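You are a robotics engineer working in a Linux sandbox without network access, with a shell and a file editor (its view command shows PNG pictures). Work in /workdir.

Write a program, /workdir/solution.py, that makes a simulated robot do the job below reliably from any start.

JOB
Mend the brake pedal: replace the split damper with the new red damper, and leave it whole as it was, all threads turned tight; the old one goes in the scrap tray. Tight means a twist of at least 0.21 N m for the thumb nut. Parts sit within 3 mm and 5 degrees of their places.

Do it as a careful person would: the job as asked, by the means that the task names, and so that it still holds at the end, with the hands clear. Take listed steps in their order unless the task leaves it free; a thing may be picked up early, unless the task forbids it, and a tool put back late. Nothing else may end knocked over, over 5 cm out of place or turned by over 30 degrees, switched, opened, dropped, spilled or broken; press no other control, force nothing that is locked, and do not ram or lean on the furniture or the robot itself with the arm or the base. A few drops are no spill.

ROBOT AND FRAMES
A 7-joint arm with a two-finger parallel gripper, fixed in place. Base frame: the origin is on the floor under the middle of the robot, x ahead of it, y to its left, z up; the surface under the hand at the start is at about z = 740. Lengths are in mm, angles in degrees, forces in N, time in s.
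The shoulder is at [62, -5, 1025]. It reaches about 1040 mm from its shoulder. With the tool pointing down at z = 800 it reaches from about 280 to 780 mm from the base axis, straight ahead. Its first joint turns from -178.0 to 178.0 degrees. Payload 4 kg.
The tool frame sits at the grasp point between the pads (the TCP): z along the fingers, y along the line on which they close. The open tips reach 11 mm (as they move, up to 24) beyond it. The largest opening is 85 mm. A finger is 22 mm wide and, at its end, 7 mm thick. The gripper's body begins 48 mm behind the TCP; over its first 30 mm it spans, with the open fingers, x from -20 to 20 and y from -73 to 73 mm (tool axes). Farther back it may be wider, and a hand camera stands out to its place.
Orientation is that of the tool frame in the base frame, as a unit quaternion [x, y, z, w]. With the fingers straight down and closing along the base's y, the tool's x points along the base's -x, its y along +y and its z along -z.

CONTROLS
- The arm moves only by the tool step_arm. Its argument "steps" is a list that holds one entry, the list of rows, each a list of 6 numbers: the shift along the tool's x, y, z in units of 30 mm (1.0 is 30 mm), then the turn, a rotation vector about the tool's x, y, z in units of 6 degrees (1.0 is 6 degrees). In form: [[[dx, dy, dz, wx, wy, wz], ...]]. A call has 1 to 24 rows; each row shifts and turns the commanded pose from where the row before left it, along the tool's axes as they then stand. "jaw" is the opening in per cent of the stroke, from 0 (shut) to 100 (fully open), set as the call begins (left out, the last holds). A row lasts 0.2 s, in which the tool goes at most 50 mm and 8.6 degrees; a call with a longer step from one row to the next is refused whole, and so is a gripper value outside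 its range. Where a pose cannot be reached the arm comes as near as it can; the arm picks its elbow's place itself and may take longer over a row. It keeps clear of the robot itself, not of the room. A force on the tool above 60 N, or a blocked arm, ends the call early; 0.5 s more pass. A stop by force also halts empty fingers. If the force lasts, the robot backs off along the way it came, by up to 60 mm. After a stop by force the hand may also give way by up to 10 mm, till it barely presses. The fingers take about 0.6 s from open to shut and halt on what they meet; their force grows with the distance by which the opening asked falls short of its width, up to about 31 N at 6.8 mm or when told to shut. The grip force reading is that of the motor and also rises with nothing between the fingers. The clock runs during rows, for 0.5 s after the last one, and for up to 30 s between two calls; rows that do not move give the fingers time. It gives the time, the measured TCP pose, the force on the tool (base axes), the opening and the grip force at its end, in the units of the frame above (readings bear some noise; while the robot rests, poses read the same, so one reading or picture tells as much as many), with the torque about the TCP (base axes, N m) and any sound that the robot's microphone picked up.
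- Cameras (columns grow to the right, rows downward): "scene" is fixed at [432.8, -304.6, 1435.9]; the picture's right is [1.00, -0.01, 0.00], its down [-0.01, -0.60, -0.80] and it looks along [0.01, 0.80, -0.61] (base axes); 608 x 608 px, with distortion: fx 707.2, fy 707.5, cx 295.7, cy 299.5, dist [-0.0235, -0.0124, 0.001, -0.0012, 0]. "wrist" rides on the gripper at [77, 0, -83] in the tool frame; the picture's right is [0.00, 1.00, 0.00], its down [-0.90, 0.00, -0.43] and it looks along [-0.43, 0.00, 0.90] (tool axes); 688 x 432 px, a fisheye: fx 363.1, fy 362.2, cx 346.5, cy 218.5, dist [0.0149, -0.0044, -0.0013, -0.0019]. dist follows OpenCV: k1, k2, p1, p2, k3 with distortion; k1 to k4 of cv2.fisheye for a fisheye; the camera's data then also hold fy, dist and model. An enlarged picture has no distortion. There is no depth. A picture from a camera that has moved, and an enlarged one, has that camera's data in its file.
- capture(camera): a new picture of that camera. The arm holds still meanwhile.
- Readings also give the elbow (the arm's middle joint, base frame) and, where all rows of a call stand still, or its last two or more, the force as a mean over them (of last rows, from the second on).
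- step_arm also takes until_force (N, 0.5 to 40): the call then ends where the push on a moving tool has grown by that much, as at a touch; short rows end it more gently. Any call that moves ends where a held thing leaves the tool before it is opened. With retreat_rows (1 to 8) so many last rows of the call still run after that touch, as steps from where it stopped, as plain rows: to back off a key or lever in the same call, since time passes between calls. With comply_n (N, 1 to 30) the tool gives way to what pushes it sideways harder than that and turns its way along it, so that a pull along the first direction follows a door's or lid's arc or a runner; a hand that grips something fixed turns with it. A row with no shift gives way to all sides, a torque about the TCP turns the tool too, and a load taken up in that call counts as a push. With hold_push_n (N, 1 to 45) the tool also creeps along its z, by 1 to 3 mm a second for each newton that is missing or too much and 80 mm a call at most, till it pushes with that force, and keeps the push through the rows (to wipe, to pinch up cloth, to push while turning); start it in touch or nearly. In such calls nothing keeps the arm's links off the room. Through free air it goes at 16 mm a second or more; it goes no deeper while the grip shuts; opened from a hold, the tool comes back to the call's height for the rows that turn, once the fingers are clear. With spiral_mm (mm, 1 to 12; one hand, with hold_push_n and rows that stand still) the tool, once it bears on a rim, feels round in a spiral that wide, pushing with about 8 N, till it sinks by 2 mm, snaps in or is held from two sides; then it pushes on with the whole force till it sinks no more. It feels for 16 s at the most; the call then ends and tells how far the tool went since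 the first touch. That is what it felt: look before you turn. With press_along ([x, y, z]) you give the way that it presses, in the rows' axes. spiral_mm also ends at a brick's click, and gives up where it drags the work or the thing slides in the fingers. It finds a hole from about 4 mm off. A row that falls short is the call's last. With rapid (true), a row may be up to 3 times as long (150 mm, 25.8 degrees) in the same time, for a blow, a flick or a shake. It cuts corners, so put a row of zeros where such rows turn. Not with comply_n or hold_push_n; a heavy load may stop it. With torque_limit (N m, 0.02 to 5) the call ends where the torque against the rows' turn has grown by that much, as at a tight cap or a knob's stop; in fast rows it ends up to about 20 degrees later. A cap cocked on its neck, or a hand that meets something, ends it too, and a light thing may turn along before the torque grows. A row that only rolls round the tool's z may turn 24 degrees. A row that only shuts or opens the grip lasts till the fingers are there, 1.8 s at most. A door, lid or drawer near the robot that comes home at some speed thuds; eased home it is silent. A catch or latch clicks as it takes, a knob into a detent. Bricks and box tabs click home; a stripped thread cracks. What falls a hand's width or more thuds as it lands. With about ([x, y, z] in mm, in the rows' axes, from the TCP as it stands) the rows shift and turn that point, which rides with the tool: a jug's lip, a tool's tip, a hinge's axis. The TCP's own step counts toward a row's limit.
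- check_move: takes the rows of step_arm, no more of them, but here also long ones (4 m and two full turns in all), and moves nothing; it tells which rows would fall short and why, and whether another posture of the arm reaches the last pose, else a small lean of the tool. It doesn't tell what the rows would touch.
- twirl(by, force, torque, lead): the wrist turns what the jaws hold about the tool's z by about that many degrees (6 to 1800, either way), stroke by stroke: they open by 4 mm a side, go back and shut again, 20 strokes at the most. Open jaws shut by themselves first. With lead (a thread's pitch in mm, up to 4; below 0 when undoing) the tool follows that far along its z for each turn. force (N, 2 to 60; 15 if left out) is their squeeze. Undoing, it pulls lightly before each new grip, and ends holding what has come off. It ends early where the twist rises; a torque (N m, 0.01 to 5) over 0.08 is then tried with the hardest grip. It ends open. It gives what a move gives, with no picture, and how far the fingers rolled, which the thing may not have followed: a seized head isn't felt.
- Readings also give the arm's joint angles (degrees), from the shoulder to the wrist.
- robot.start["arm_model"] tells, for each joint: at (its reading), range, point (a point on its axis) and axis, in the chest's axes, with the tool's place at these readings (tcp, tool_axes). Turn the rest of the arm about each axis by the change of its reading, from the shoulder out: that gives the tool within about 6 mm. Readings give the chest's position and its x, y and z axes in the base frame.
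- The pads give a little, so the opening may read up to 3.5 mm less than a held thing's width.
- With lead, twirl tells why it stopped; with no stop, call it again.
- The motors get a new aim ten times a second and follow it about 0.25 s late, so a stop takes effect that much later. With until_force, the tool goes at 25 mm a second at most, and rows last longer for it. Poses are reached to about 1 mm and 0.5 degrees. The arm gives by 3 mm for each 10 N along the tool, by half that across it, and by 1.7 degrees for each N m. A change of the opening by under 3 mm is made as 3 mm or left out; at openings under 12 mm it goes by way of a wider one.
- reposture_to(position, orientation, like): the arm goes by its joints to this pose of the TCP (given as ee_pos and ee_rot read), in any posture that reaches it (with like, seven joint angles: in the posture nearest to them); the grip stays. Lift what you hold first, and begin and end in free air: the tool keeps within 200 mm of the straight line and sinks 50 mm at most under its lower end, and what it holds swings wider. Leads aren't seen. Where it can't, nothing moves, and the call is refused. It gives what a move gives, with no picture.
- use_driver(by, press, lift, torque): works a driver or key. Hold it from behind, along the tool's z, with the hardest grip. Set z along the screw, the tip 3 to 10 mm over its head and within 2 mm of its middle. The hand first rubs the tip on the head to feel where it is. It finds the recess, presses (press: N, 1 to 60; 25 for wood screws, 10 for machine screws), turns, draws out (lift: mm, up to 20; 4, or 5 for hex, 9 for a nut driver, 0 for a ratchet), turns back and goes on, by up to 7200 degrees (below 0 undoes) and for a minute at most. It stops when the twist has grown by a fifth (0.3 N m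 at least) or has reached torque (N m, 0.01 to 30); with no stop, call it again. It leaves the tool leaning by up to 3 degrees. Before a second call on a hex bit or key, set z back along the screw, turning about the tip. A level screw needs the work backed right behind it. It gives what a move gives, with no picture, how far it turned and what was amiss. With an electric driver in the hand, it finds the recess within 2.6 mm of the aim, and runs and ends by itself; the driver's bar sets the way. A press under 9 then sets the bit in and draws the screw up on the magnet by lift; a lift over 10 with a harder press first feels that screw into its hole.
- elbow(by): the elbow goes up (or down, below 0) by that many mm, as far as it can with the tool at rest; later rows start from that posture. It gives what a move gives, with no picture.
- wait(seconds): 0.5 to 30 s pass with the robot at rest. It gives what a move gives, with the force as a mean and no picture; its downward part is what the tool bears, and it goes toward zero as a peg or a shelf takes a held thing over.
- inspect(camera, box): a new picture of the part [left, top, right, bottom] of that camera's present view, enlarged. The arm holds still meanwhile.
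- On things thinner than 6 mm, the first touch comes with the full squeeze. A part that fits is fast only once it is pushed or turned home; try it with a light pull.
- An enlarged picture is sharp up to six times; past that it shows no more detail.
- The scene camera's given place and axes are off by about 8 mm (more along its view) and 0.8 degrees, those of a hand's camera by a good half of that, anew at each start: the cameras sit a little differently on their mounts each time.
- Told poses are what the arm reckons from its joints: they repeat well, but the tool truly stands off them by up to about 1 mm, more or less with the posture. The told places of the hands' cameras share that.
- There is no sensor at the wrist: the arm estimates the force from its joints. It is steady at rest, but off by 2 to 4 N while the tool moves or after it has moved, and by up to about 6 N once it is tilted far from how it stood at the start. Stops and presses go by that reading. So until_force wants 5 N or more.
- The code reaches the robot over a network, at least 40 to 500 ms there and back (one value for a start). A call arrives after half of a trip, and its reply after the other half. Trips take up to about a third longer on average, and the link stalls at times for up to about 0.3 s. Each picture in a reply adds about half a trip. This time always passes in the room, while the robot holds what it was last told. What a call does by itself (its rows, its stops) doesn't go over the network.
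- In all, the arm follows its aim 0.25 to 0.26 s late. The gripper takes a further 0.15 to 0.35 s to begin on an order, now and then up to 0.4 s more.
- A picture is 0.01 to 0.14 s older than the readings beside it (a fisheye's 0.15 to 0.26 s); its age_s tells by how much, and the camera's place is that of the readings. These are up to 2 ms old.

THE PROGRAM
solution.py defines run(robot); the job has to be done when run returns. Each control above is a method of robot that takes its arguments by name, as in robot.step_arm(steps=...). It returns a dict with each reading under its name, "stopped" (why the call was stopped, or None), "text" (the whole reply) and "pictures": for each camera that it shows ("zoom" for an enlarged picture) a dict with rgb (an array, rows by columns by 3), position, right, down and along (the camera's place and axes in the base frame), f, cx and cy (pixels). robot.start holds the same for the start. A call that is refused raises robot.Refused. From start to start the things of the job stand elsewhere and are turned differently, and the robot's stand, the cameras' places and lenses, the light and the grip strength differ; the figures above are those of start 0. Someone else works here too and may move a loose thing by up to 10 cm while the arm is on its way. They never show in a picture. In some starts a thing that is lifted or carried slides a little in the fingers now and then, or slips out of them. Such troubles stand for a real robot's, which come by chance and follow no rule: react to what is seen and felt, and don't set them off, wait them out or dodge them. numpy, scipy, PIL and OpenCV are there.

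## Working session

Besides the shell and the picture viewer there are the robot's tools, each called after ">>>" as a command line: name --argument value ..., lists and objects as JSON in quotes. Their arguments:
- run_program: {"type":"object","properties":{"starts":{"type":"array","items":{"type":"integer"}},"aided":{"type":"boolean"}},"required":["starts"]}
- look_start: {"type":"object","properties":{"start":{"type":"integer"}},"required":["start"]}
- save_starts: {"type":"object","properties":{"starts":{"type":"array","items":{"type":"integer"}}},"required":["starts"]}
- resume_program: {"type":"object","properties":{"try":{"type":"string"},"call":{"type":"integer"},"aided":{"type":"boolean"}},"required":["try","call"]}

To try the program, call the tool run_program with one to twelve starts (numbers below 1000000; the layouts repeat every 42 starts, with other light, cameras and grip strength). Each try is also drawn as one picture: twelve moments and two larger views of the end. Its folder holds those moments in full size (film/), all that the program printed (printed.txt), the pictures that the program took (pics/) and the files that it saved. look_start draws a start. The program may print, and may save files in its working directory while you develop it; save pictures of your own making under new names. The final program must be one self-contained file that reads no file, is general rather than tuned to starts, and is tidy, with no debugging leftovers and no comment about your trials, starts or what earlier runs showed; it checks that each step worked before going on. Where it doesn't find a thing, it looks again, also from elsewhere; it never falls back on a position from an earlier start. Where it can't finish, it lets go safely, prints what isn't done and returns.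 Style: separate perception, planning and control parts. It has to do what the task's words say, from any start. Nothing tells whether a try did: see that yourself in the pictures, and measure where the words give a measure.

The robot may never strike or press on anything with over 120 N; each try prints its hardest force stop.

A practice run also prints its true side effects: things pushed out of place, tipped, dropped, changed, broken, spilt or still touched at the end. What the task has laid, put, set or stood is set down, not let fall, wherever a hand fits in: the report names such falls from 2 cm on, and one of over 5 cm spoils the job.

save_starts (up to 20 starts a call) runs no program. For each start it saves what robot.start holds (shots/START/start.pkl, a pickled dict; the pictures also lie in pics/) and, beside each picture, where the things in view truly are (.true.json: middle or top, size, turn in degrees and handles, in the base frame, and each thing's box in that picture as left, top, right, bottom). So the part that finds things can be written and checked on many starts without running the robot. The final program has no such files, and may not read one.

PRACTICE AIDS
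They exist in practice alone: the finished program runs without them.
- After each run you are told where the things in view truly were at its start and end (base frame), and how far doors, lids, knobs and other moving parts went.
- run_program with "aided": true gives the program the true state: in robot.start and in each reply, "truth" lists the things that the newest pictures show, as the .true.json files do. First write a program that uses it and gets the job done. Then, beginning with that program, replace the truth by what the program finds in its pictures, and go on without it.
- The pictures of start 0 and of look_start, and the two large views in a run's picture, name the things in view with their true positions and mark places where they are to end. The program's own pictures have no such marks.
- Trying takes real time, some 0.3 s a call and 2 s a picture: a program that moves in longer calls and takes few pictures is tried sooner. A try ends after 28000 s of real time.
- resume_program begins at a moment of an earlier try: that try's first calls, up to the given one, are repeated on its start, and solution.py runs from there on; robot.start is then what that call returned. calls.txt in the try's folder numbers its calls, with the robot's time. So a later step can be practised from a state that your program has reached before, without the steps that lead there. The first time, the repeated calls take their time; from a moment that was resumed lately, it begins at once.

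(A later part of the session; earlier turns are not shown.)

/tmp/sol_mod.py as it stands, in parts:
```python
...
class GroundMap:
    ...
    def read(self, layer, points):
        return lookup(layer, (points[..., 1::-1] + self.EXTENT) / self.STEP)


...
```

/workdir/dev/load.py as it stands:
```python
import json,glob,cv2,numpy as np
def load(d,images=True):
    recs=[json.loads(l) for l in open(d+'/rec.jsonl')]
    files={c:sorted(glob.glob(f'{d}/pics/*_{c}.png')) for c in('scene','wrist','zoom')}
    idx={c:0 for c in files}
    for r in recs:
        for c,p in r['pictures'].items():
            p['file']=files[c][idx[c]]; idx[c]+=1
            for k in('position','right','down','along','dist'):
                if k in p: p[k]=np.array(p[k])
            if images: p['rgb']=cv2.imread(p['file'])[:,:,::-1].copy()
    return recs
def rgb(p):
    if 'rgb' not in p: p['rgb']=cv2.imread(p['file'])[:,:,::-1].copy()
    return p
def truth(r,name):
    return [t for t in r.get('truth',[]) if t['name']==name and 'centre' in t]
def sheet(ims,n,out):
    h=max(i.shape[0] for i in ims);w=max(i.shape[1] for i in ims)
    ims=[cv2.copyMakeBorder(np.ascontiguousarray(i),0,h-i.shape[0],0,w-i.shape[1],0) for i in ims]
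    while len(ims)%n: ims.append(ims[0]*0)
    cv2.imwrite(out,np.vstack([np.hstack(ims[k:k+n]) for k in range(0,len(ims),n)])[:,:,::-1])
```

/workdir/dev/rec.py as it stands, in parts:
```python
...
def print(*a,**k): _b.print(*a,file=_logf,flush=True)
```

>>> run_program --starts '[504016,656052,190505,714738,57705,418338,643683,732448,994405,177042,515712,686215]'

```text
start 504016: the program ran to its end; ended at 1169 s after 407 calls; force stops 0; side effects: none; picture: runs/042_start504016/film.png
truly, at the start (base frame, mm): brake pedal middle [125.0, 544.0, 820.0], turned -3.0 degrees; red damper middle [405.0, 426.0, 750.0], turned -28.0 degrees; spacer middle [233.0, 539.0, 810.0], turned -3.0 degrees; yellow damper middle [233.0, 539.0, 825.0], turned -3.0 degrees; spacer middle [233.0, 539.0, 839.0], turned -3.0 degrees; coil spring middle [233.0, 539.0, 860.0], turned -3.0 degrees; brass collar middle [233.0, 539.0, 882.0], turned -3.0 degrees; thumb nut middle [233.0, 539.0, 895.0], turned -3.0 degrees; split damper middle [233.0, 539.0, 796.0], turned -3.0 degrees; scrap tray top [495.0, 297.0, 744.0], turned -45.0 degrees; scrap tray middle [495.0, 297.0, 752.0], turned -45.0 degrees
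truly, at the end (base frame, mm): brake pedal middle [126.0, 544.0, 820.0], turned -3.0 degrees; red damper middle [234.0, 539.0, 796.0], turned -21.0 degrees; spacer middle [234.0, 539.0, 810.0], turned -5.0 degrees; yellow damper middle [234.0, 539.0, 825.0], turned -3.0 degrees; spacer middle [234.0, 539.0, 839.0], turned -3.0 degrees; coil spring middle [234.0, 539.0, 860.0], turned -5.0 degrees; brass collar middle [233.0, 539.0, 882.0], turned -3.0 degrees; thumb nut middle [234.0, 539.0, 895.0], turned -27.0 degrees; split damper middle [495.0, 298.0, 754.0], turned 179.0 degrees; scrap tray top [495.0, 297.0, 744.0], turned -45.0 degrees
Trying again: the fingers did not close on the red damper.
The brake pedal is mended.

start 656052: the program ran to its end; ended at 1099 s after 420 calls; force stops 0; side effects: none; picture: runs/042_start656052/film.png
truly, at the start (base frame, mm): brake pedal middle [315.0, 542.0, 820.0], turned -3.0 degrees; red damper middle [345.0, 372.0, 750.0], turned -46.0 degrees; spacer middle [423.0, 536.0, 810.0], turned -3.0 degrees; yellow damper middle [423.0, 536.0, 825.0], turned -3.0 degrees; spacer middle [423.0, 536.0, 839.0], turned -3.0 degrees; coil spring middle [423.0, 536.0, 860.0], turned -3.0 degrees; brass collar middle [423.0, 536.0, 882.0], turned -3.0 degrees; thumb nut middle [423.0, 536.0, 895.0], turned -3.0 degrees; split damper middle [423.0, 536.0, 796.0], turned -3.0 degrees; scrap tray top [506.0, 274.0, 744.0], turned -50.0 degrees
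truly, at the end (base frame, mm): brake pedal middle [316.0, 542.0, 820.0], turned -3.0 degrees; red damper middle [424.0, 536.0, 796.0], turned 108.0 degrees; spacer middle [424.0, 536.0, 810.0], turned -3.0 degrees; yellow damper middle [424.0, 537.0, 825.0], turned 6.0 degrees; spacer middle [424.0, 537.0, 839.0], turned -3.0 degrees; coil spring middle [424.0, 537.0, 860.0], turned -2.0 degrees; brass collar middle [424.0, 536.0, 882.0], turned -1.0 degrees; thumb nut middle [424.0, 536.0, 895.0], turned -12.0 degrees; split damper middle [508.0, 276.0, 754.0], turned -58.0 degrees; scrap tray top [506.0, 274.0, 744.0], turned -50.0 degrees; scrap tray middle [506.0, 274.0, 752.0], turned -50.0 degrees
Trying again: the fingers did not close on the red damper.
The brake pedal is mended.

start 190505: the program ran to its end; ended at 680 s after 259 calls; force stops 0; side effects: none; picture: runs/042_start190505/film.png
truly, at the start (base frame, mm): brake pedal middle [210.0, 628.0, 820.0], turned -9.0 degrees; red damper middle [412.0, 342.0, 750.0], turned -50.0 degrees; spacer middle [317.0, 611.0, 810.0], turned -9.0 degrees; yellow damper middle [317.0, 611.0, 825.0], turned -9.0 degrees; spacer middle [317.0, 611.0, 839.0], turned -9.0 degrees; coil spring middle [317.0, 611.0, 860.0], turned -9.0 degrees; brass collar middle [317.0, 611.0, 882.0], turned -9.0 degrees; thumb nut middle [317.0, 611.0, 895.0], turned -9.0 degrees; split damper middle [317.0, 611.0, 796.0], turned -9.0 degrees; scrap tray top [479.0, 216.0, 744.0], turned 104.0 degrees; scrap tray middle [479.0, 216.0, 752.0], turned 104.0 degrees
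truly, at the end (base frame, mm): brake pedal middle [210.0, 628.0, 820.0], turned -9.0 degrees; red damper middle [412.0, 342.0, 750.0], turned -50.0 degrees; spacer middle [422.0, 462.0, 744.0], turned -31.0 degrees; yellow damper middle [241.0, 446.0, 750.0], turned -8.0 degrees; spacer middle [316.0, 432.0, 744.0], turned -18.0 degrees; coil spring middle [211.0, 522.0, 756.0], turned -4.0 degrees; brass collar middle [362.0, 491.0, 746.0], turned -18.0 degrees; thumb nut middle [287.0, 506.0, 747.0], turned -18.0 degrees; split damper middle [444.0, 289.0, 754.0], turned -125.0 degrees; scrap tray top [479.0, 215.0, 744.0], turned 104.0 degrees; scrap tray middle [479.0, 215.0, 752.0], turned 104.0 degrees; leaflet middle [559.0, 654.0, 873.0], turned -42.0 degrees
Trying again: the split damper slipped out of the fingers.
Trying again: there is no way to the split damper.
Trying again: there is no way to the split damper.
Trying again: there is no way to the split damper.
Trying again: there is no way to the split damper.
Trying again: there is no way to the split damper.
Trying again: there is no way to the split damper.
Stopping: a step failed 7 times.
Not done: the split damper is not in the scrap tray; the red damper is not on the rod; the lower spacer is not on the rod; the yellow damper is not on the rod; the upper spacer is not on the rod; the coil spring is not on the rod; the brass collar is not on the rod; the thumb nut is not on the rod; the thumb nut has not been tightened.

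start 714738: the program ran to its end; ended at 1078 s after 397 calls; force stops 0; side effects: none; picture: runs/042_start714738/film.png
truly, at the start (base frame, mm): brake pedal middle [137.0, 606.0, 820.0], turned 16.0 degrees; red damper middle [387.0, 310.0, 750.0], turned -33.0 degrees; spacer middle [240.0, 636.0, 810.0], turned 16.0 degrees; yellow damper middle [240.0, 636.0, 825.0], turned 16.0 degrees; spacer middle [240.0, 636.0, 839.0], turned 16.0 degrees; coil spring middle [240.0, 636.0, 860.0], turned 16.0 degrees; brass collar middle [240.0, 636.0, 882.0], turned 16.0 degrees; thumb nut middle [240.0, 636.0, 895.0], turned 16.0 degrees; split damper middle [240.0, 636.0, 796.0], turned 16.0 degrees; scrap tray top [297.0, 328.0, 744.0], turned -160.0 degrees
truly, at the end (base frame, mm): brake pedal middle [137.0, 606.0, 820.0], turned 16.0 degrees; red damper middle [241.0, 637.0, 796.0], turned -65.0 degrees; spacer middle [241.0, 637.0, 810.0], turned 21.0 degrees; yellow damper middle [241.0, 637.0, 825.0], turned 17.0 degrees; spacer middle [241.0, 637.0, 839.0], turned 19.0 degrees; coil spring middle [241.0, 637.0, 860.0], turned 16.0 degrees; brass collar middle [241.0, 637.0, 882.0], turned 26.0 degrees; thumb nut middle [241.0, 637.0, 895.0], turned 7.0 degrees; split damper middle [293.0, 334.0, 754.0], turned 11.0 degrees; scrap tray top [294.0, 331.0, 744.0], turned -159.0 degrees; scrap tray middle [294.0, 331.0, 752.0], turned -159.0 degrees
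Trying again: the fingers did not close on the brass collar.
The brake pedal is mended.

start 57705: the program ran to its end; ended at 1108 s after 396 calls; force stops 0; side effects: none; picture: runs/042_start57705/film.png
truly, at the start (base frame, mm): brake pedal middle [224.0, 570.0, 820.0], turned -32.0 degrees; red damper middle [369.0, 207.0, 750.0], turned -48.0 degrees; spacer middle [315.0, 512.0, 810.0], turned -32.0 degrees; yellow damper middle [315.0, 512.0, 825.0], turned -32.0 degrees; spacer middle [315.0, 512.0, 839.0], turned -32.0 degrees; coil spring middle [315.0, 512.0, 860.0], turned -32.0 degrees; brass collar middle [315.0, 512.0, 882.0], turned -32.0 degrees; thumb nut middle [315.0, 512.0, 895.0], turned -32.0 degrees; split damper middle [315.0, 512.0, 796.0], turned -32.0 degrees; scrap tray top [269.0, 277.0, 744.0], turned -38.0 degrees; scrap tray middle [269.0, 277.0, 752.0], turned -38.0 degrees; leaflet middle [544.0, 666.0, 873.0], turned -44.0 degrees
truly, at the end (base frame, mm): brake pedal middle [224.0, 570.0, 820.0], turned -32.0 degrees; red damper middle [315.0, 513.0, 796.0], turned -36.0 degrees; spacer middle [316.0, 512.0, 810.0], turned -31.0 degrees; yellow damper middle [316.0, 513.0, 825.0], turned -31.0 degrees; spacer middle [316.0, 512.0, 839.0], turned -31.0 degrees; coil spring middle [315.0, 512.0, 860.0], turned -31.0 degrees; brass collar middle [316.0, 513.0, 882.0], turned -32.0 degrees; thumb nut middle [315.0, 512.0, 895.0], turned -40.0 degrees; split damper middle [256.0, 278.0, 754.0], turned -3.0 degrees; scrap tray top [269.0, 277.0, 744.0], turned -38.0 degrees; scrap tray middle [269.0, 277.0, 752.0], turned -38.0 degrees
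Trying again: the fingers did not close on the red damper.
The brake pedal is mended.

start 418338: the program ran to its end; ended at 1190 s after 428 calls; force stops 0; side effects: none; picture: runs/042_start418338/film.png
truly, at the start (base frame, mm): brake pedal middle [255.0, 588.0, 820.0], turned -7.0 degrees; red damper middle [325.0, 316.0, 750.0], turned -36.0 degrees; spacer middle [363.0, 574.0, 810.0], turned -7.0 degrees; yellow damper middle [363.0, 574.0, 825.0], turned -7.0 degrees; spacer middle [363.0, 574.0, 839.0], turned -7.0 degrees; coil spring middle [363.0, 574.0, 860.0], turned -7.0 degrees; brass collar middle [363.0, 574.0, 882.0], turned -7.0 degrees; thumb nut middle [363.0, 574.0, 895.0], turned -7.0 degrees; split damper middle [363.0, 574.0, 796.0], turned -7.0 degrees; scrap tray top [243.0, 309.0, 744.0], turned -52.0 degrees; scrap tray middle [243.0, 309.0, 752.0], turned -52.0 degrees
truly, at the end (base frame, mm): brake pedal middle [256.0, 588.0, 820.0], turned -7.0 degrees; red damper middle [363.0, 575.0, 796.0], turned 58.0 degrees; spacer middle [363.0, 575.0, 810.0], turned -12.0 degrees; yellow damper middle [363.0, 575.0, 825.0], turned -9.0 degrees; spacer middle [363.0, 574.0, 839.0], turned -8.0 degrees; coil spring middle [363.0, 575.0, 860.0], turned -7.0 degrees; brass collar middle [363.0, 574.0, 882.0], turned -8.0 degrees; thumb nut middle [363.0, 574.0, 895.0], turned -38.0 degrees; split damper middle [244.0, 310.0, 754.0], turned -6.0 degrees; scrap tray top [246.0, 309.0, 744.0], turned -53.0 degrees; scrap tray middle [246.0, 309.0, 752.0], turned -53.0 degrees
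Trying again: the fingers did not close on the red damper.
The brake pedal is mended.

start 643683: the program ran to its end; ended at 1114 s after 396 calls; force stops 0; side effects: none; picture: runs/042_start643683/film.png
truly, at the start (base frame, mm): brake pedal middle [245.0, 664.0, 820.0], turned -51.0 degrees; red damper middle [294.0, 318.0, 750.0], turned -44.0 degrees; spacer middle [314.0, 581.0, 810.0], turned -51.0 degrees; yellow damper middle [314.0, 581.0, 825.0], turned -51.0 degrees; spacer middle [314.0, 581.0, 839.0], turned -51.0 degrees; coil spring middle [314.0, 581.0, 860.0], turned -51.0 degrees; brass collar middle [314.0, 581.0, 882.0], turned -51.0 degrees; thumb nut middle [314.0, 581.0, 895.0], turned -51.0 degrees; split damper middle [314.0, 581.0, 796.0], turned -51.0 degrees; scrap tray top [262.0, 414.0, 744.0], turned 44.0 degrees
truly, at the end (base frame, mm): brake pedal middle [245.0, 664.0, 820.0], turned -51.0 degrees; red damper middle [313.0, 581.0, 796.0], turned -50.0 degrees; spacer middle [314.0, 581.0, 810.0], turned -52.0 degrees; yellow damper middle [314.0, 581.0, 825.0], turned -54.0 degrees; spacer middle [314.0, 581.0, 839.0], turned -51.0 degrees; coil spring middle [314.0, 581.0, 860.0], turned -51.0 degrees; brass collar middle [314.0, 581.0, 882.0], turned -52.0 degrees; thumb nut middle [314.0, 580.0, 895.0], turned -70.0 degrees; split damper middle [259.0, 416.0, 754.0], turned -52.0 degrees; scrap tray top [261.0, 414.0, 744.0], turned 44.0 degrees; scrap tray middle [261.0, 414.0, 752.0], turned 44.0 degrees
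The brake pedal is mended.

start 732448: the program ran to its end; ended at 1228 s after 381 calls; force stops 0; side effects: none; picture: runs/042_start732448/film.png
truly, at the start (base frame, mm): brake pedal middle [379.0, 579.0, 820.0], turned -26.0 degrees; red damper middle [442.0, 230.0, 750.0], turned -46.0 degrees; spacer middle [476.0, 532.0, 810.0], turned -26.0 degrees; yellow damper middle [476.0, 532.0, 825.0], turned -26.0 degrees; spacer middle [476.0, 532.0, 839.0], turned -26.0 degrees; coil spring middle [476.0, 532.0, 860.0], turned -26.0 degrees; brass collar middle [476.0, 532.0, 882.0], turned -26.0 degrees; thumb nut middle [476.0, 532.0, 895.0], turned -26.0 degrees; split damper middle [476.0, 532.0, 796.0], turned -26.0 degrees; scrap tray top [321.0, 281.0, 744.0], turned 12.0 degrees
truly, at the end (base frame, mm): brake pedal middle [379.0, 579.0, 820.0], turned -26.0 degrees; red damper middle [476.0, 531.0, 796.0], turned -30.0 degrees; spacer middle [476.0, 531.0, 810.0], turned -28.0 degrees; yellow damper middle [477.0, 532.0, 825.0], turned -30.0 degrees; spacer middle [476.0, 532.0, 839.0], turned -29.0 degrees; coil spring middle [476.0, 532.0, 860.0], turned -27.0 degrees; brass collar middle [477.0, 532.0, 882.0], turned -29.0 degrees; thumb nut middle [476.0, 532.0, 895.0], turned -48.0 degrees; split damper middle [320.0, 283.0, 754.0], turned -21.0 degrees; scrap tray top [321.0, 282.0, 744.0], turned 12.0 degrees; scrap tray middle [321.0, 282.0, 752.0], turned 12.0 degrees
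The brake pedal is mended.

start 994405: the program ran to its end; ended at 1212 s after 388 calls; force stops 0; side effects: none; picture: runs/042_start994405/film.png
truly, at the start (base frame, mm): brake pedal middle [302.0, 638.0, 820.0], turned -23.0 degrees; red damper middle [410.0, 275.0, 750.0], turned -47.0 degrees; spacer middle [401.0, 595.0, 810.0], turned -23.0 degrees; yellow damper middle [401.0, 595.0, 825.0], turned -23.0 degrees; spacer middle [401.0, 595.0, 839.0], turned -23.0 degrees; coil spring middle [401.0, 595.0, 860.0], turned -23.0 degrees; brass collar middle [401.0, 595.0, 882.0], turned -23.0 degrees; thumb nut middle [401.0, 595.0, 895.0], turned -23.0 degrees; split damper middle [401.0, 595.0, 796.0], turned -23.0 degrees; scrap tray top [310.0, 330.0, 744.0], turned 156.0 degrees; scrap tray middle [310.0, 330.0, 752.0], turned 156.0 degrees
truly, at the end (base frame, mm): brake pedal middle [302.0, 638.0, 820.0], turned -23.0 degrees; red damper middle [402.0, 595.0, 796.0], turned -23.0 degrees; spacer middle [402.0, 596.0, 810.0], turned -23.0 degrees; yellow damper middle [402.0, 596.0, 825.0], turned -23.0 degrees; spacer middle [402.0, 596.0, 839.0], turned -23.0 degrees; coil spring middle [402.0, 596.0, 860.0], turned -23.0 degrees; brass collar middle [402.0, 596.0, 882.0], turned -23.0 degrees; thumb nut middle [401.0, 596.0, 895.0], turned -40.0 degrees; split damper middle [308.0, 331.0, 754.0], turned -171.0 degrees; scrap tray top [310.0, 330.0, 744.0], turned 156.0 degrees; scrap tray middle [310.0, 330.0, 752.0], turned 156.0 degrees
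The brake pedal is mended.

start 177042: the program ran to its end; ended at 1045 s after 388 calls; force stops 0; side effects: none; picture: runs/042_start177042/film.png
truly, at the start (base frame, mm): brake pedal middle [315.0, 542.0, 820.0], turned -3.0 degrees; red damper middle [345.0, 372.0, 750.0], turned -46.0 degrees; spacer middle [423.0, 536.0, 810.0], turned -3.0 degrees; yellow damper middle [423.0, 536.0, 825.0], turned -3.0 degrees; spacer middle [423.0, 536.0, 839.0], turned -3.0 degrees; coil spring middle [423.0, 536.0, 860.0], turned -3.0 degrees; brass collar middle [423.0, 536.0, 882.0], turned -3.0 degrees; thumb nut middle [423.0, 536.0, 895.0], turned -3.0 degrees; split damper middle [423.0, 536.0, 796.0], turned -3.0 degrees; scrap tray top [506.0, 274.0, 744.0], turned -50.0 degrees; scrap tray middle [506.0, 274.0, 752.0], turned -50.0 degrees
truly, at the end (base frame, mm): brake pedal middle [315.0, 542.0, 820.0], turned -3.0 degrees; red damper middle [424.0, 536.0, 796.0], turned -43.0 degrees; spacer middle [424.0, 537.0, 810.0], turned -2.0 degrees; yellow damper middle [424.0, 536.0, 825.0], turned 9.0 degrees; spacer middle [424.0, 536.0, 839.0], turned -2.0 degrees; coil spring middle [423.0, 537.0, 860.0], turned -2.0 degrees; brass collar middle [424.0, 536.0, 882.0], turned -2.0 degrees; thumb nut middle [423.0, 536.0, 895.0], turned -12.0 degrees; split damper middle [506.0, 277.0, 754.0], turned -56.0 degrees; scrap tray top [506.0, 274.0, 744.0], turned -50.0 degrees
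The brake pedal is mended.

start 515712: the program ran to its end; ended at 1233 s after 446 calls; force stops 0; side effects: none; picture: runs/042_start515712/film.png
truly, at the start (base frame, mm): brake pedal middle [308.0, 507.0, 820.0], turned -34.0 degrees; red damper middle [441.0, 346.0, 750.0], turned -56.0 degrees; spacer middle [397.0, 447.0, 810.0], turned -34.0 degrees; yellow damper middle [397.0, 447.0, 825.0], turned -34.0 degrees; spacer middle [397.0, 447.0, 839.0], turned -34.0 degrees; coil spring middle [397.0, 447.0, 860.0], turned -34.0 degrees; brass collar middle [397.0, 447.0, 882.0], turned -34.0 degrees; thumb nut middle [397.0, 447.0, 895.0], turned -34.0 degrees; split damper middle [397.0, 447.0, 796.0], turned -34.0 degrees; scrap tray top [566.0, 368.0, 744.0], turned -45.0 degrees
truly, at the end (base frame, mm): brake pedal middle [308.0, 507.0, 820.0], turned -34.0 degrees; red damper middle [398.0, 447.0, 796.0], turned -45.0 degrees; spacer middle [398.0, 447.0, 810.0], turned -32.0 degrees; yellow damper middle [398.0, 447.0, 825.0], turned -32.0 degrees; spacer middle [398.0, 446.0, 839.0], turned -47.0 degrees; coil spring middle [398.0, 447.0, 860.0], turned -33.0 degrees; brass collar middle [398.0, 447.0, 882.0], turned -31.0 degrees; thumb nut middle [398.0, 447.0, 895.0], turned -47.0 degrees; split damper middle [566.0, 370.0, 754.0], turned -76.0 degrees; scrap tray top [566.0, 368.0, 744.0], turned -45.0 degrees; scrap tray middle [566.0, 368.0, 752.0], turned -45.0 degrees
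Trying again: the upper spacer does not sit in its place.
Trying again: the fingers did not close on the upper spacer.
The brake pedal is mended.

start 686215: the program ran to its end; ended at 1108 s after 419 calls; force stops 0; side effects: none; picture: runs/042_start686215/film.png
truly, at the start (base frame, mm): brake pedal middle [79.0, 643.0, 820.0], turned -28.0 degrees; red damper middle [239.0, 299.0, 750.0], turned -28.0 degrees; spacer middle [174.0, 592.0, 810.0], turned -28.0 degrees; yellow damper middle [174.0, 592.0, 825.0], turned -28.0 degrees; spacer middle [174.0, 592.0, 839.0], turned -28.0 degrees; coil spring middle [174.0, 592.0, 860.0], turned -28.0 degrees; brass collar middle [174.0, 592.0, 882.0], turned -28.0 degrees; thumb nut middle [174.0, 592.0, 895.0], turned -28.0 degrees; split damper middle [174.0, 592.0, 796.0], turned -28.0 degrees; scrap tray top [315.0, 220.0, 744.0], turned -180.0 degrees; scrap tray middle [315.0, 220.0, 752.0], turned -180.0 degrees
truly, at the end (base frame, mm): brake pedal middle [79.0, 643.0, 820.0], turned -28.0 degrees; red damper middle [175.0, 591.0, 796.0], turned -6.0 degrees; spacer middle [175.0, 592.0, 810.0], turned -30.0 degrees; yellow damper middle [175.0, 591.0, 825.0], turned -30.0 degrees; spacer middle [174.0, 592.0, 839.0], turned -28.0 degrees; coil spring middle [174.0, 592.0, 860.0], turned -29.0 degrees; brass collar middle [175.0, 592.0, 882.0], turned -29.0 degrees; thumb nut middle [174.0, 592.0, 895.0], turned -57.0 degrees; split damper middle [314.0, 222.0, 754.0], turned -60.0 degrees; scrap tray top [315.0, 220.0, 744.0], turned -180.0 degrees; scrap tray middle [315.0, 220.0, 752.0], turned -180.0 degrees; leaflet middle [420.0, 649.0, 873.0], turned -49.0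 degrees
Trying again: the split damper slipped out of the fingers.
Trying again: the thumb nut slipped out of the fingers.
The brake pedal is mended.
```

```bash
cd /workdir && cp solution.py dev/good_042_final.py && ls runs/042_start190505 runs/042_start190505/pics | tail -40 && tail -75 runs/042_start190505/calls.txt | cut -c1-160
```

```text
247_wrist.json
247_wrist.png
249_wrist.json
249_wrist.png
251_wrist.json
251_wrist.png
253_wrist.json
253_wrist.png
255_wrist.json
255_wrist.png
257_wrist.json
257_wrist.png
259_wrist.json
259_wrist.png
261_wrist.json
261_wrist.png
264_wrist.json
264_wrist.png
266_wrist.json
266_wrist.png
268_wrist.json
268_wrist.png
270_wrist.json
270_wrist.png
272_wrist.json
272_wrist.png
274_wrist.json
274_wrist.png
276_wrist.json
276_wrist.png
278_wrist.json
278_wrist.png
280_wrist.json
280_wrist.png
282_wrist.json
282_wrist.png
285_wrist.json
285_wrist.png
287_wrist.json
287_wrist.png
185 547.1 s capture
186 550.0 s step_arm
187 550.2 s capture
188 553.4 s step_arm
189 553.5 s capture
190 556.5 s step_arm
191 556.7 s capture
192 559.1 s step_arm
193 559.2 s capture
194 563.7 s step_arm
195 563.9 s capture
196 567.6 s step_arm
197 567.7 s capture
198 571.8 s step_arm
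199 571.9 s capture
200 575.2 s step_arm
201 575.3 s capture
202 578.7 s step_arm
203 578.8 s capture
204 582.0 s step_arm
205 582.1 s capture
206 585.1 s step_arm
207 585.3 s capture
208 588.9 s step_arm
209 589.0 s capture
210 592.7 s step_arm
211 592.8 s capture
212 596.9 s step_arm
213 597.0 s capture
214 600.4 s step_arm
215 600.5 s capture
216 603.1 s step_arm
217 603.2 s capture
218 607.9 s step_arm
219 608.0 s capture
220 611.5 s step_arm
221 611.6 s capture
222 614.1 s step_arm
223 614.2 s capture
224 618.7 s step_arm
225 618.8 s capture
226 622.6 s step_arm
227 622.7 s capture
228 626.7 s step_arm
229 626.8 s capture
230 630.3 s step_arm
231 630.4 s capture
232 633.8 s step_arm
233 633.9 s capture
234 637.2 s step_arm
235 637.3 s capture
236 640.2 s step_arm
237 640.4 s capture
238 644.0 s step_arm
239 644.1 s capture
240 647.8 s step_arm
241 647.9 s capture
242 652.0 s step_arm
243 652.1 s capture
244 655.5 s step_arm
245 655.6 s capture
246 658.0 s step_arm
247 658.1 s capture
248 662.5 s step_arm
249 662.6 s capture
250 666.0 s step_arm
251 666.1 s capture
252 668.8 s step_arm
253 668.9 s capture
254 673.5 s step_arm
255 673.6 s capture
256 677.0 s step_arm
257 677.1 s capture
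258 679.7 s step_arm
259 679.9 s capture
```

View /workdir/runs/042_start190505/film.png

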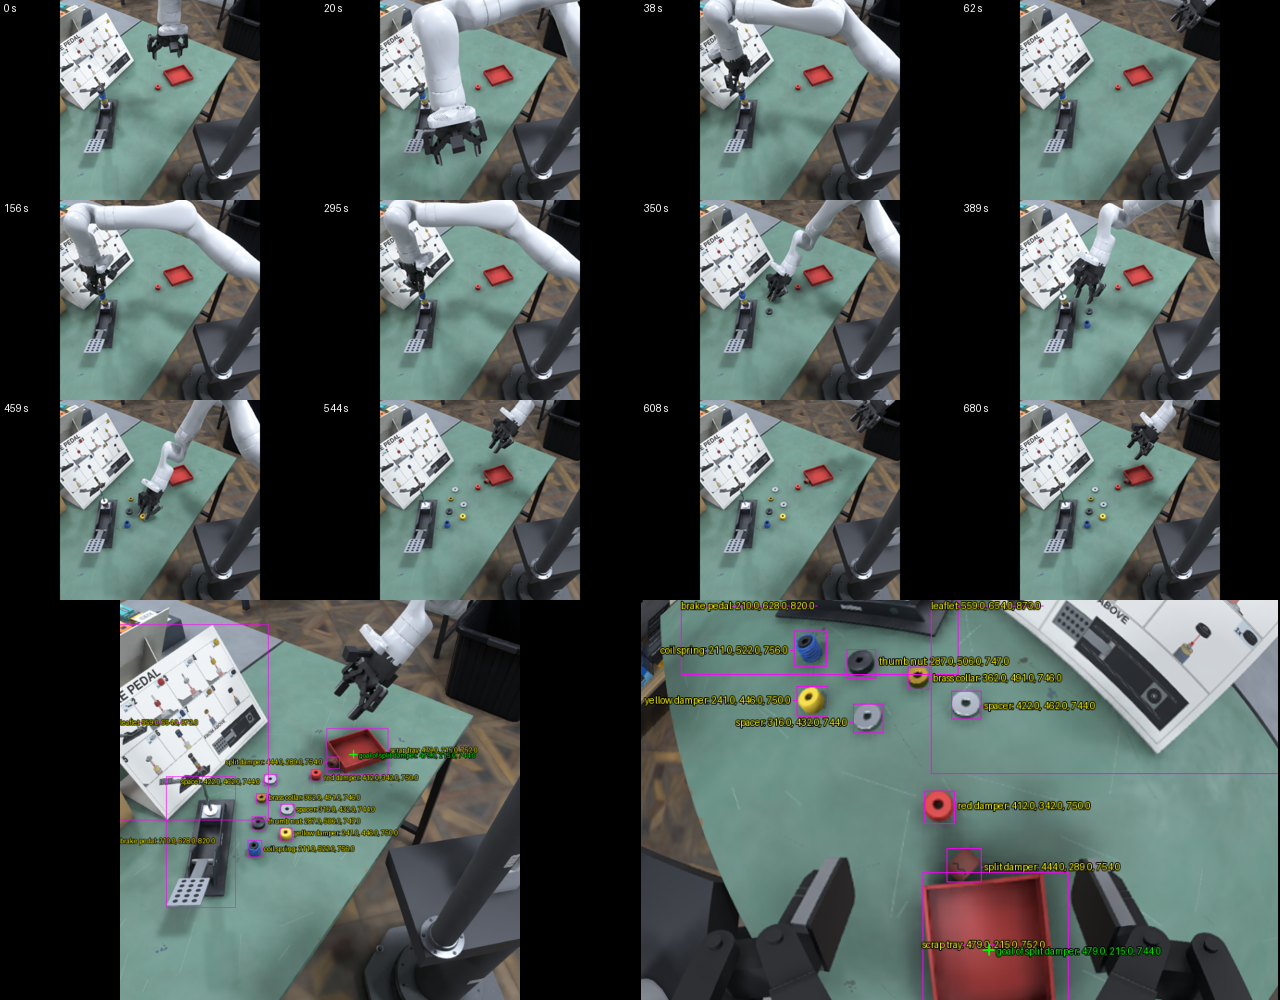

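```bash
cd /workdir && for s in 504016 57705 515712; do echo == $s; python - <<EOF
import re
L=open('runs/042_start$s/calls.txt').read().split('\n')
print(L[0]);print(len(L))
EOF
done; ls runs/042_start504016 ; cat runs/042_start504016/printed.txt; cat dev/rec.py | head -60; cat dev/wrap.py | head -80; cat mp.py
```

```text
== 504016
1 1.4 s step_arm
408
== 57705
1 1.7 s step_arm
397
== 515712
1 1.3 s step_arm
447
calls.txt
film
film.png
pics
printed.txt
solution.py
Trying again: the fingers did not close on the red damper.
The brake pedal is mended.

import json as _json
class Recorder:
    def __init__(s, robot):
        s._r=robot; s.start=robot.start; s.Refused=robot.Refused; s._f=open('rec.jsonl','w'); s._n=0; s._log('start',{},robot.start); s.label=''
    def _log(s,name,kw,r):
        s._last=r; s.t=r.get('t',getattr(s,'t',0))
        d={k:v for k,v in r.items() if k not in('pictures',)}
        d['pictures']={c:{k:v for k,v in p.items() if k!='rgb'} for c,p in r['pictures'].items()}
        d['call']=name; d['n']=s._n; d['kw']={k:(v if k!='steps' else len(v[0])) for k,v in kw.items()}; d['label']=getattr(s,'label','')
        s._f.write(_json.dumps(d,default=lambda o:o.tolist() if hasattr(o,"tolist") else None)+'\n'); s._f.flush(); s._n+=1
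    def __getattr__(s,name):
        f=getattr(s._r,name)
        def g(**kw):
            r=f(**kw); s._log(name,kw,r); return r
        return g
import builtins as _b
_logf=open('log.txt','w')
def print(*a,**k): _b.print(*a,file=_logf,flush=True)
# ---- development wrapper: logs what the program measures
import time as _time
def _fmt(v):
    if isinstance(v,Part): return v.name
    if isinstance(v,Ring): return '%s%s%s'%(v.part.name,np.round(v.centre,1).tolist(),'' if v.upright else ' LYING %d'%azimuth_of(v.axis))
    if isinstance(v,Pose): return 'P%s sw%d t%d'%(np.round(v.position,1).tolist(),v.swing,v.tilt)
    if isinstance(v,Grip): return 'Grip(%s o%.0f)'%(_fmt(v.pose),v.opening)
    if isinstance(v,Placement): return 'Pl%s %.1f'%(np.round(v.origin[:2],1).tolist(),v.turn)
    if isinstance(v,(float,np.floating)): return '%.2f'%v
    if isinstance(v,np.ndarray): return str(np.round(v,2).tolist()) if v.size<10 else 'arr'
    if isinstance(v,(tuple,list)): return '('+', '.join(_fmt(x) for x in v[:8])+')'
    if isinstance(v,(str,bool,int,np.bool_)) or v is None: return str(v)[:90]
    return '_'
_S={'rob':None,'depth':0}
def _trace(owner,name,before=False,args=True):
    f=owner[name] if isinstance(owner,dict) else getattr(owner,name)
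    def g(*a,**k):
        rob=_S['rob']; txt=', '.join(t for t in map(_fmt,a) if t!='_') if args else ''
        if before: print('%d'%rob._n+' '*_S['depth']+'>',name,txt,'t=%.0f'%rob.t); rob.label=name+' '+txt
        _S['depth']+=1
        try: r=f(*a,**k)
        finally: _S['depth']-=1
        if not before:
            extra=''
            if a and isinstance(a[0],Arm): R=a[0].reading; extra='| pos %s w %.1f gf %.1f F %s q %s'%(np.round(R['ee_pos'],1).tolist(),R['gripper_width'],R['grasp_force'],np.round(R['ft_force']).astype(int).tolist(),np.round(R['joint angles']).astype(int).tolist())
            print('%d'%rob._n+' '*_S['depth'],name,txt,'->',_fmt(r),extra)
        return r
    if isinstance(owner,dict): owner[name]=g
    else: setattr(owner,name,g)
for _n in ('put_aside','scrap_old_damper','fit','screw_nut_on','take_off','pick_up','find_room','set_down','thread','let_go'): _trace(Job,_n,True)
for _n in ('survey','calibrate','locate','locate_tray','sight_rod','review'): _trace(Scout,_n,True,_n=='locate')
for _n in ("trim_mount","misfit","check_hold",'is_bare','find','nut_is_down'): _trace(Scout,_n)
for _n in ('feel_to','lower_to','grip','twirl','reposture','travel'): _trace(Arm,_n)
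for _n in ('find_pedal','find_tray','find_rod_tip',"find_held",'plan_grip','parking_pose'): _trace(globals(),_n,args=_n=='refind_ring')
_trace(globals(),'calibrate_mount',args=False)
_route=plan_route
def plan_route(b,s,g,h):
    r=_route(b,s,g,h)
    if len(r)>3 or h: print('   ROUTE',_fmt(r))
    return r
_run=run
def run(robot):
    rob=Recorder(robot); _S['rob']=rob
    try: _run(rob)
    except Exception:
        import traceback; print(traceback.format_exc()); _b.print(traceback.format_exc()[-600:])
    _logf.flush()
    for l in open('log.txt'):
        if l.startswith(('Trying','Stopping','Not done','The brake')): _b.print(l.strip())
import sys,cv2,numpy as np
# mp.py out ncols height files...
out=sys.argv[1];n=int(sys.argv[2]);H=int(sys.argv[3]);ims=[]
for f in sys.argv[4:]:
    im=cv2.imread(f); s=H/im.shape[0]
    im=cv2.resize(im,None,fx=s,fy=s,interpolation=cv2.INTER_AREA if s<1 else cv2.INTER_CUBIC)
    cv2.putText(im,f.split('/')[-1][:-4],(3,14),0,0.5,(0,255,255),1); ims.append(im)
w=max(i.shape[1] for i in ims);h=max(i.shape[0] for i in ims)
ims=[cv2.copyMakeBorder(i,0,h-i.shape[0],0,w-i.shape[1],0) for i in ims]
while len(ims)%n: ims.append(ims[0]*0)
cv2.imwrite(out,np.vstack([np.hstack(ims[k:k+n]) for k in range(0,len(ims),n)]))
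```

```bash
cd /workdir && cat > dev/near.py <<'EOF'
import sys,json,glob,numpy as np
# near.py RUN x y r : pictures whose camera is within r of (x,y)
run,x,y,r=sys.argv[1],*map(float,sys.argv[2:5])
out=[]
for f in sorted(glob.glob('runs/%s/pics/*_wrist.json'%run)):
    d=json.load(open(f)); p=d['position']
    if np.hypot(p[0]-x,p[1]-y)<r: out.append('%s(%d,%d,%d)'%(f.split('/')[-1][:3],*p))
print(' '.join(out))
EOF
python dev/near.py 042_start504016 405 426 45; python dev/near.py 042_start57705 369 207 45; python dev/near.py 042_start515712 397 447 95
```

```text
045(411,406,1062) 098(405,421,1063) 219(412,406,1063) 222(406,421,950) 235(411,405,1062)
041(374,170,1162) 044(375,187,1062) 185(374,170,1163) 210(375,188,1062) 213(369,202,950) 226(375,187,1062) 428(374,170,1162)
017(447,389,1034) 021(433,487,1033) 024(345,490,1074) 028(326,415,1054) 031(324,481,1033) 035(392,442,1161) 038(392,441,1065) 050(366,515,1032) 068(321,426,868) 080(397,442,1062) 102(397,442,1063) 125(398,443,1062) 146(400,442,1063) 168(399,444,1062) 190(400,442,1062) 221(415,405,1062) 227(399,442,1031) 235(428,372,1062) 249(415,406,1063) 261(429,372,1062) 275(414,405,1063) 280(399,441,1031) 288(429,373,1062) 301(414,407,1063) 313(428,373,1063) 316(398,444,1063) 371(413,406,1062) 383(428,373,1063) 396(415,405,1063) 408(429,373,1063) 422(414,407,1062) 432(430,372,1063) 439(319,427,918) 446(382,480,1033) 456(430,372,1063) 459(367,517,1032) 462(398,445,1063) 478(429,372,1063)
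```

```bash
cd /workdir && A=runs/042_start504016/pics; B=runs/042_start57705/pics; python mp.py /tmp/m1.png 3 300 $A/219_wrist.png $A/222_wrist.png $A/235_wrist.png $B/210_wrist.png $B/213_wrist.png $B/226_wrist.png; ls runs/042_start515712/pics | grep png | sed -n '58,100p' | tr '\n' ' '
```

```text
211_wrist.png 214_wrist.png 221_wrist.png 222_zoom.png 227_wrist.png 235_wrist.png 236_zoom.png 238_wrist.png 242_wrist.png 249_wrist.png 250_zoom.png 261_wrist.png 262_zoom.png 264_wrist.png 267_wrist.png 275_wrist.png 276_zoom.png 280_wrist.png 288_wrist.png 289_zoom.png 291_wrist.png 294_wrist.png 301_wrist.png 302_zoom.png 313_wrist.png 314_zoom.png 316_wrist.png 317_zoom.png 324_wrist.png 328_wrist.png 334_wrist.png 336_wrist.png 339_wrist.png 348_wrist.png 350_wrist.png 353_wrist.png 355_wrist.png 357_wrist.png 359_wrist.png 361_wrist.png 364_wrist.png 371_wrist.png 372_zoom.png 
```

View /tmp/m1.png

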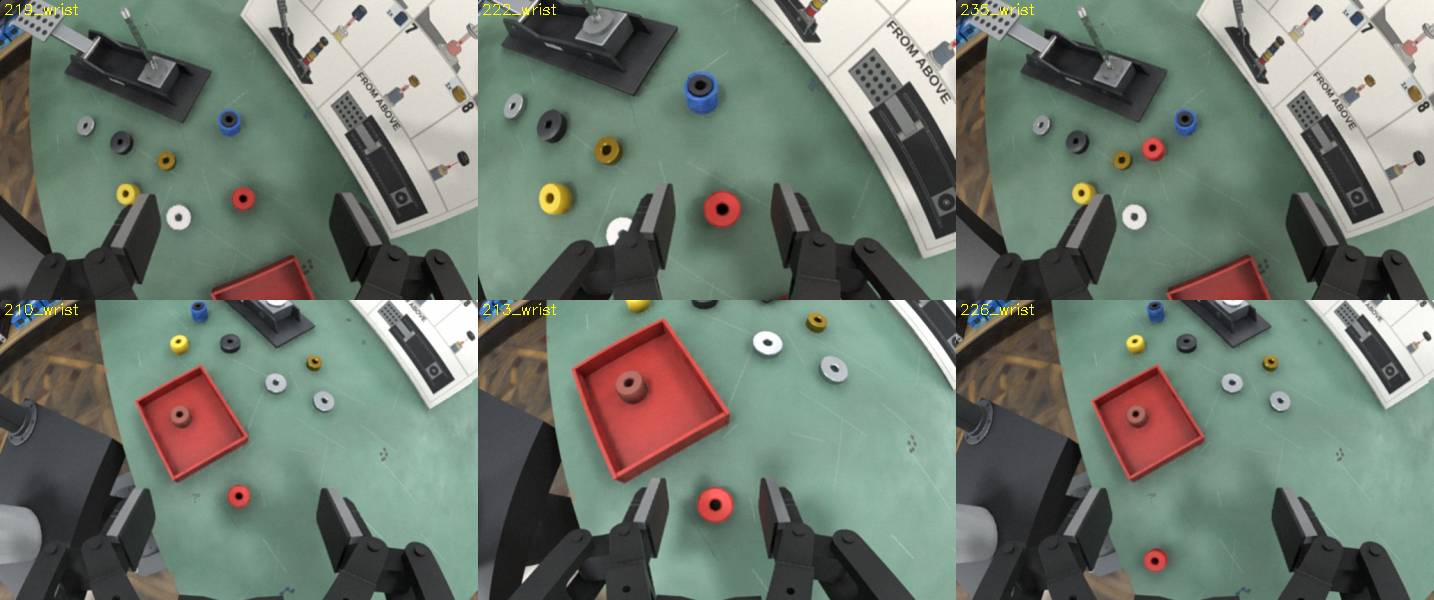

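```bash
cd /workdir && A=runs/042_start515712/pics; ls $A | grep png | sed -n '84,112p' | tr '\n' ' '; python - <<'EOF'
import cv2,numpy as np
A='runs/042_start515712/pics/'
import os
names=['301_wrist','313_wrist','316_wrist','324_wrist','328_wrist','334_wrist','371_wrist','383_wrist']
ims=[]
for n in names:
    im=cv2.imread(A+n+'.png')[60:330,210:480]; im=cv2.resize(im,None,fx=1.35,fy=1.35,interpolation=cv2.INTER_CUBIC); cv2.putText(im,n,(3,14),0,0.5,(0,255,255),1); ims.append(im)
cv2.imwrite('/tmp/m1.png',np.vstack([np.hstack(ims[:4]),np.hstack(ims[4:])]))
EOF
```

```text
316_wrist.png 317_zoom.png 324_wrist.png 328_wrist.png 334_wrist.png 336_wrist.png 339_wrist.png 348_wrist.png 350_wrist.png 353_wrist.png 355_wrist.png 357_wrist.png 359_wrist.png 361_wrist.png 364_wrist.png 371_wrist.png 372_zoom.png 383_wrist.png 384_zoom.png 386_wrist.png 389_wrist.png 396_wrist.png 397_zoom.png 408_wrist.png 409_zoom.png 411_wrist.png 414_wrist.png 422_wrist.png 423_zoom.png 
```

View /tmp/m1.png

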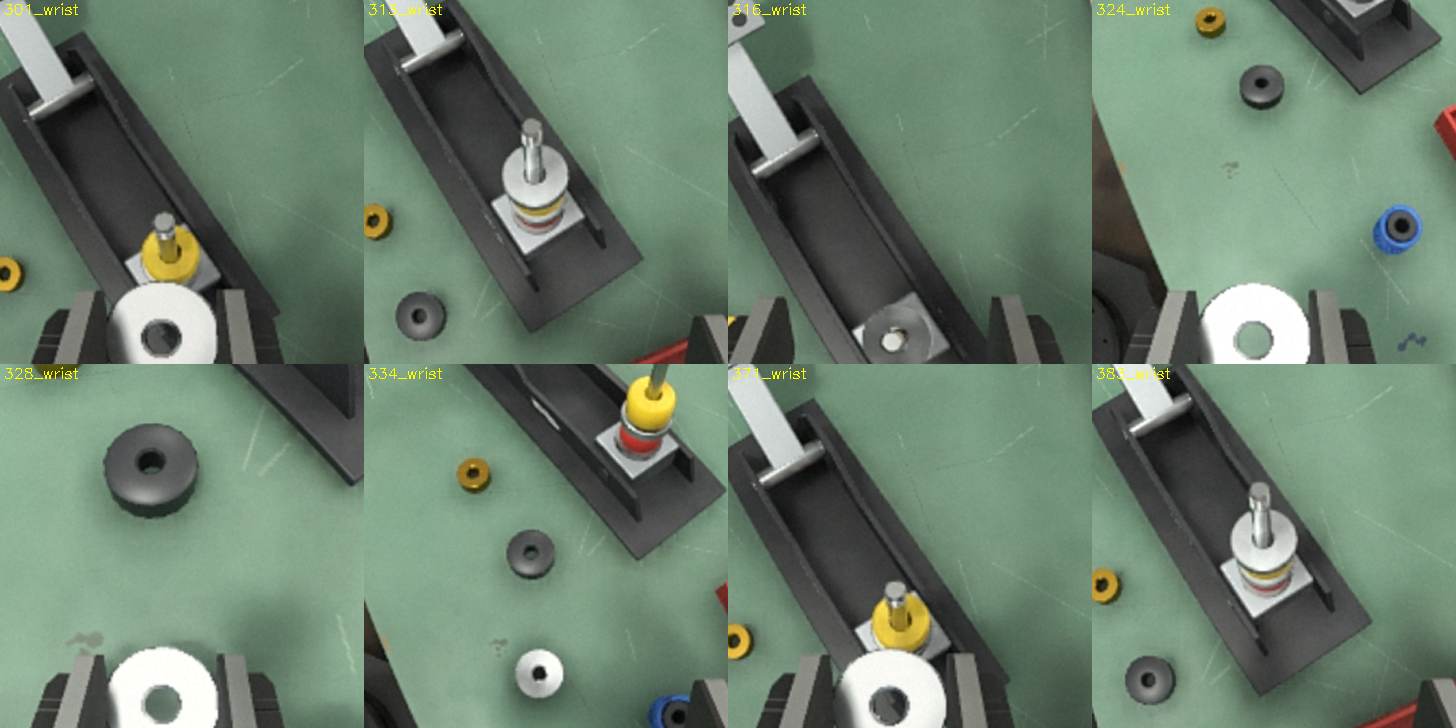

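```bash
cd /workdir; cat dev/t_plan.py | head -50; cat dev/rp.py | head -60; cat dev/drop.py; ls dev src
```

```text
from t_calib import *
S=build.module('e'); import importlib; importlib.reload(S)
ims=[]
for d in ['runs/015_start%d'%i for i in (0,9,15,20,25,38,3,13)]+['runs/014_start5']:
    R=pictures(d); T={t['name']:t for t in R[0]['truth'] if 'centre' in t}; tt=[t for t in R[0]['truth'] if 'top' in t][0]; rod=np.array(T['thumb nut']['centre']); red=np.array(T['red damper']['centre'])
    B=S.Bench(); B.pedal=S.Placement(S.at_height(rod,0),T['brake pedal']['yaw']); B.tray=S.Placement(S.at_height(tt['top'],0),tt['yaw'])
    t0=time.time()
    Ps=[pic(r) for r in R if r.get('label') in('survey','calib') and r['call']=='capture']
    for P in Ps: B.ground.add(P)
    B.ground.digest(B.fixed_blocks()); t1=time.time()
    B.stack=[]
    ring=S.Ring(S.RED_DAMPER,red,S.UP if '25' not in d else S.direction(147.)); B.loose[S.RED_DAMPER]=ring
    g=S.plan_grip(B,ring); t2=time.time()
    print(d,'map %.1fs grip %.1fs'%(t1-t0,t2-t1),g and (round(g.pose.swing),g.pose.tilt,g.opening,g.suits_rod,round(B.clearance(g.pose,g.opening,ring),1)),len(S.calibration_views(B.rod_tip)))
    G=B.ground; im=np.zeros(G.room.shape+(3,),np.uint8); im[G.edge_gap>0]=(90,90,90); im[G.room>0]=(60,140,80); im[G.tall_gap==0]=(255,255,255)
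    for b in B.blocks(None): im[b.gap_in_plan(G.points)<0]=(0,0,200)
    for p in [S.NUT,*S.UPPER_RINGS[::-1]]:
        sp=next(S.parking_spots(B,p),None)
        if sp is None: print('no spot'); continue
        B.loose[p]=S.standing(p,sp); im[B.loose[p].block().gap_in_plan(G.points)<0]=(255,255,0)
    g=S.plan_grip(B,ring); print('   after parking',g and (round(g.pose.swing),g.pose.tilt,g.opening,g.suits_rod),'%.1fs'%(time.time()-t2))
    im[ring.block().gap_in_plan(G.points)<0]=(255,0,0); im[238:243,238:243]=255
    ims.append(cv2.resize(im[::-1,::-1][:300,:340],None,fx=1.5,fy=1.5,interpolation=cv2.INTER_NEAREST))
sheet(ims,3,'view/a.png')
import sys,glob,time,re; sys.path.insert(0,'/workdir/dev')
from load import *; import build
S=build.module('z'); from scipy.spatial.transform import Rotation as Rot
np.set_printoptions(precision=2,suppress=True,linewidth=200)
class Run:
    def __init__(s,d):
        s.d=d=d if '/' in d else 'runs/'+d; s.R=load(d,False); last=s.R[0]
        for r in s.R:
            if 'ee_pos' in r: last=r
            r['pose']=(np.array(last['ee_pos']),Rot.from_quat(last['ee_rot']).as_matrix(),last['gripper_width'])
        s.log=open(d+'/log.txt').read().splitlines()
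        m=[l for l in s.log if 'calibrate_mount' in l]
        s.mount=np.array(eval(m[-1].split('->')[1])[0]) if m else np.zeros(6)
    def pic(s,n,hand=True):
        "picture taken by the last capture before call number n (log numbering)"
        r=[r for r in s.R[:n] if 'wrist' in r['pictures']][-1]
        P=S.Picture(rgb(r['pictures']['wrist']),s.mount); p,A,w=r['pose']; P.rec=r
        if hand:
            for q in S.finger_pieces(min(w,85)): P.hide(p+q@A.T)
        return P
    def lines(s,key): return [(int(re.match(r'\d+',l).group()),l) for l in s.log if key in l and l[0].isdigit()]
PARTS={p.name:p for p in (S.NUT,S.RED_DAMPER,S.SPLIT_DAMPER,*S.UPPER_RINGS)}
def rings(l):
    out=[]
    for m in re.finditer('('+'|'.join(PARTS)+r')(\[[^\]]*\])( LYING (-?\d+))?',l):
        out.append(S.Ring(PARTS[m[1]],np.array(eval(m[2])),S.direction(float(m[4])) if m[4] else S.UP))
    return out
def draw(P,ring,lab,size=130,sc=1.5,mask=True):
    im=P.camera.data['rgb'].copy()
    if mask: im[P.free<.5]=im[P.free<.5]*[.6,.6,1]+[0,0,0]
    im=cv2.resize(im,None,fx=sc,fy=sc,interpolation=cv2.INTER_CUBIC)
    pts,_=S.ring_outline(ring.part,ring.centre,ring.axis,P.camera.eye)
    for u,v in (P.camera.project(pts)+.5)*sc-.5: cv2.circle(im,(int(u*16),int(v*16)),10,(255,0,255),-1,cv2.LINE_AA,4)
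    u,v=(P.camera.project(ring.centre)+.5)*sc-.5
    im=cv2.getRectSubPix(im,(int(size*sc),int(size*sc)),(float(u),float(v))); cv2.putText(im,lab,(2,12),0,.4,(255,255,0),1); return im
def drawtip(P,tip,lab,size=36,sc=5):
    im=cv2.resize(P.camera.data['rgb'],None,fx=sc,fy=sc,interpolation=cv2.INTER_CUBIC)
    for u,v in (P.camera.project(tip+S.circle(S.ROD_TIP_RADIUS,16))+.5)*sc-.5: cv2.circle(im,(int(u*16),int(v*16)),14,(255,0,255),-1,cv2.LINE_AA,4)
    u,v=(P.camera.project(tip)+.5)*sc-.5
    im=cv2.getRectSubPix(im,(int(size*sc),int(size*sc)),(float(u),float(v))); cv2.putText(im,lab,(2,12),0,.4,(255,255,0),1); return im
# ---- development only: lets carried parts fall now and then, to exercise the recovery
_follow0=Arm._follow; _D={'rng':None,'done':set()}
def _follow(self,path,**o):
    if _D['rng'] is None: _D['rng']=np.random.default_rng(int(abs(self.robot.start['ee_pos'][0])*10)+DROP_SEED)
    h=self.hold
    if h and len(path)>4 and len(path)<=24 and 'until_force' not in o and h.part not in _D['done'] and len(_D['done'])<DROP_MAX and _D['rng'].random()<DROP_P:
        _D['done'].add(h.part); k=int(_D['rng'].integers(1,len(path)-2))
        self._call(self.robot.step_arm,steps=[[self._row_to(p) for p in path[:k]]])
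        self._call(self.robot.step_arm,steps=[[self._row_to(p) for p in path[k:k+3]]],jaw=jaw_setting(h.width+10))
        print('INJECTED DROP',h.part.name,self.position)
        self._aim_at_measured(); self.give_up_hold()
    return _follow0(self,path,**o)
Arm._follow=_follow
DROP_SEED,DROP_MAX,DROP_P=0,4,0.07
dev:
build.py
collect.py
creep.py
drop.py
ed.py
good_018.py
good_027_final.py
good_029_final.py
good_040_final.py
good_042_final.py
layouts.py
lg.sh
lint.py
load.py
near.py
nut.py
rec.py
rectify.py
rp.py
show.py
slips.py
slips2.py
t_calib.py
t_lat.py
t_mc.py
t_plan.py
t_ring.py
t_room.py
t_tip.py
tr.py
wrap.py
x_post.py
x_stuck.py
x_stuck2.py
x_tol.py

src:
a_head.py
b_geometry.py
c_models.py
d_perception.py
e_planning.py
f_control.py
g_scout.py
h_job.py
```

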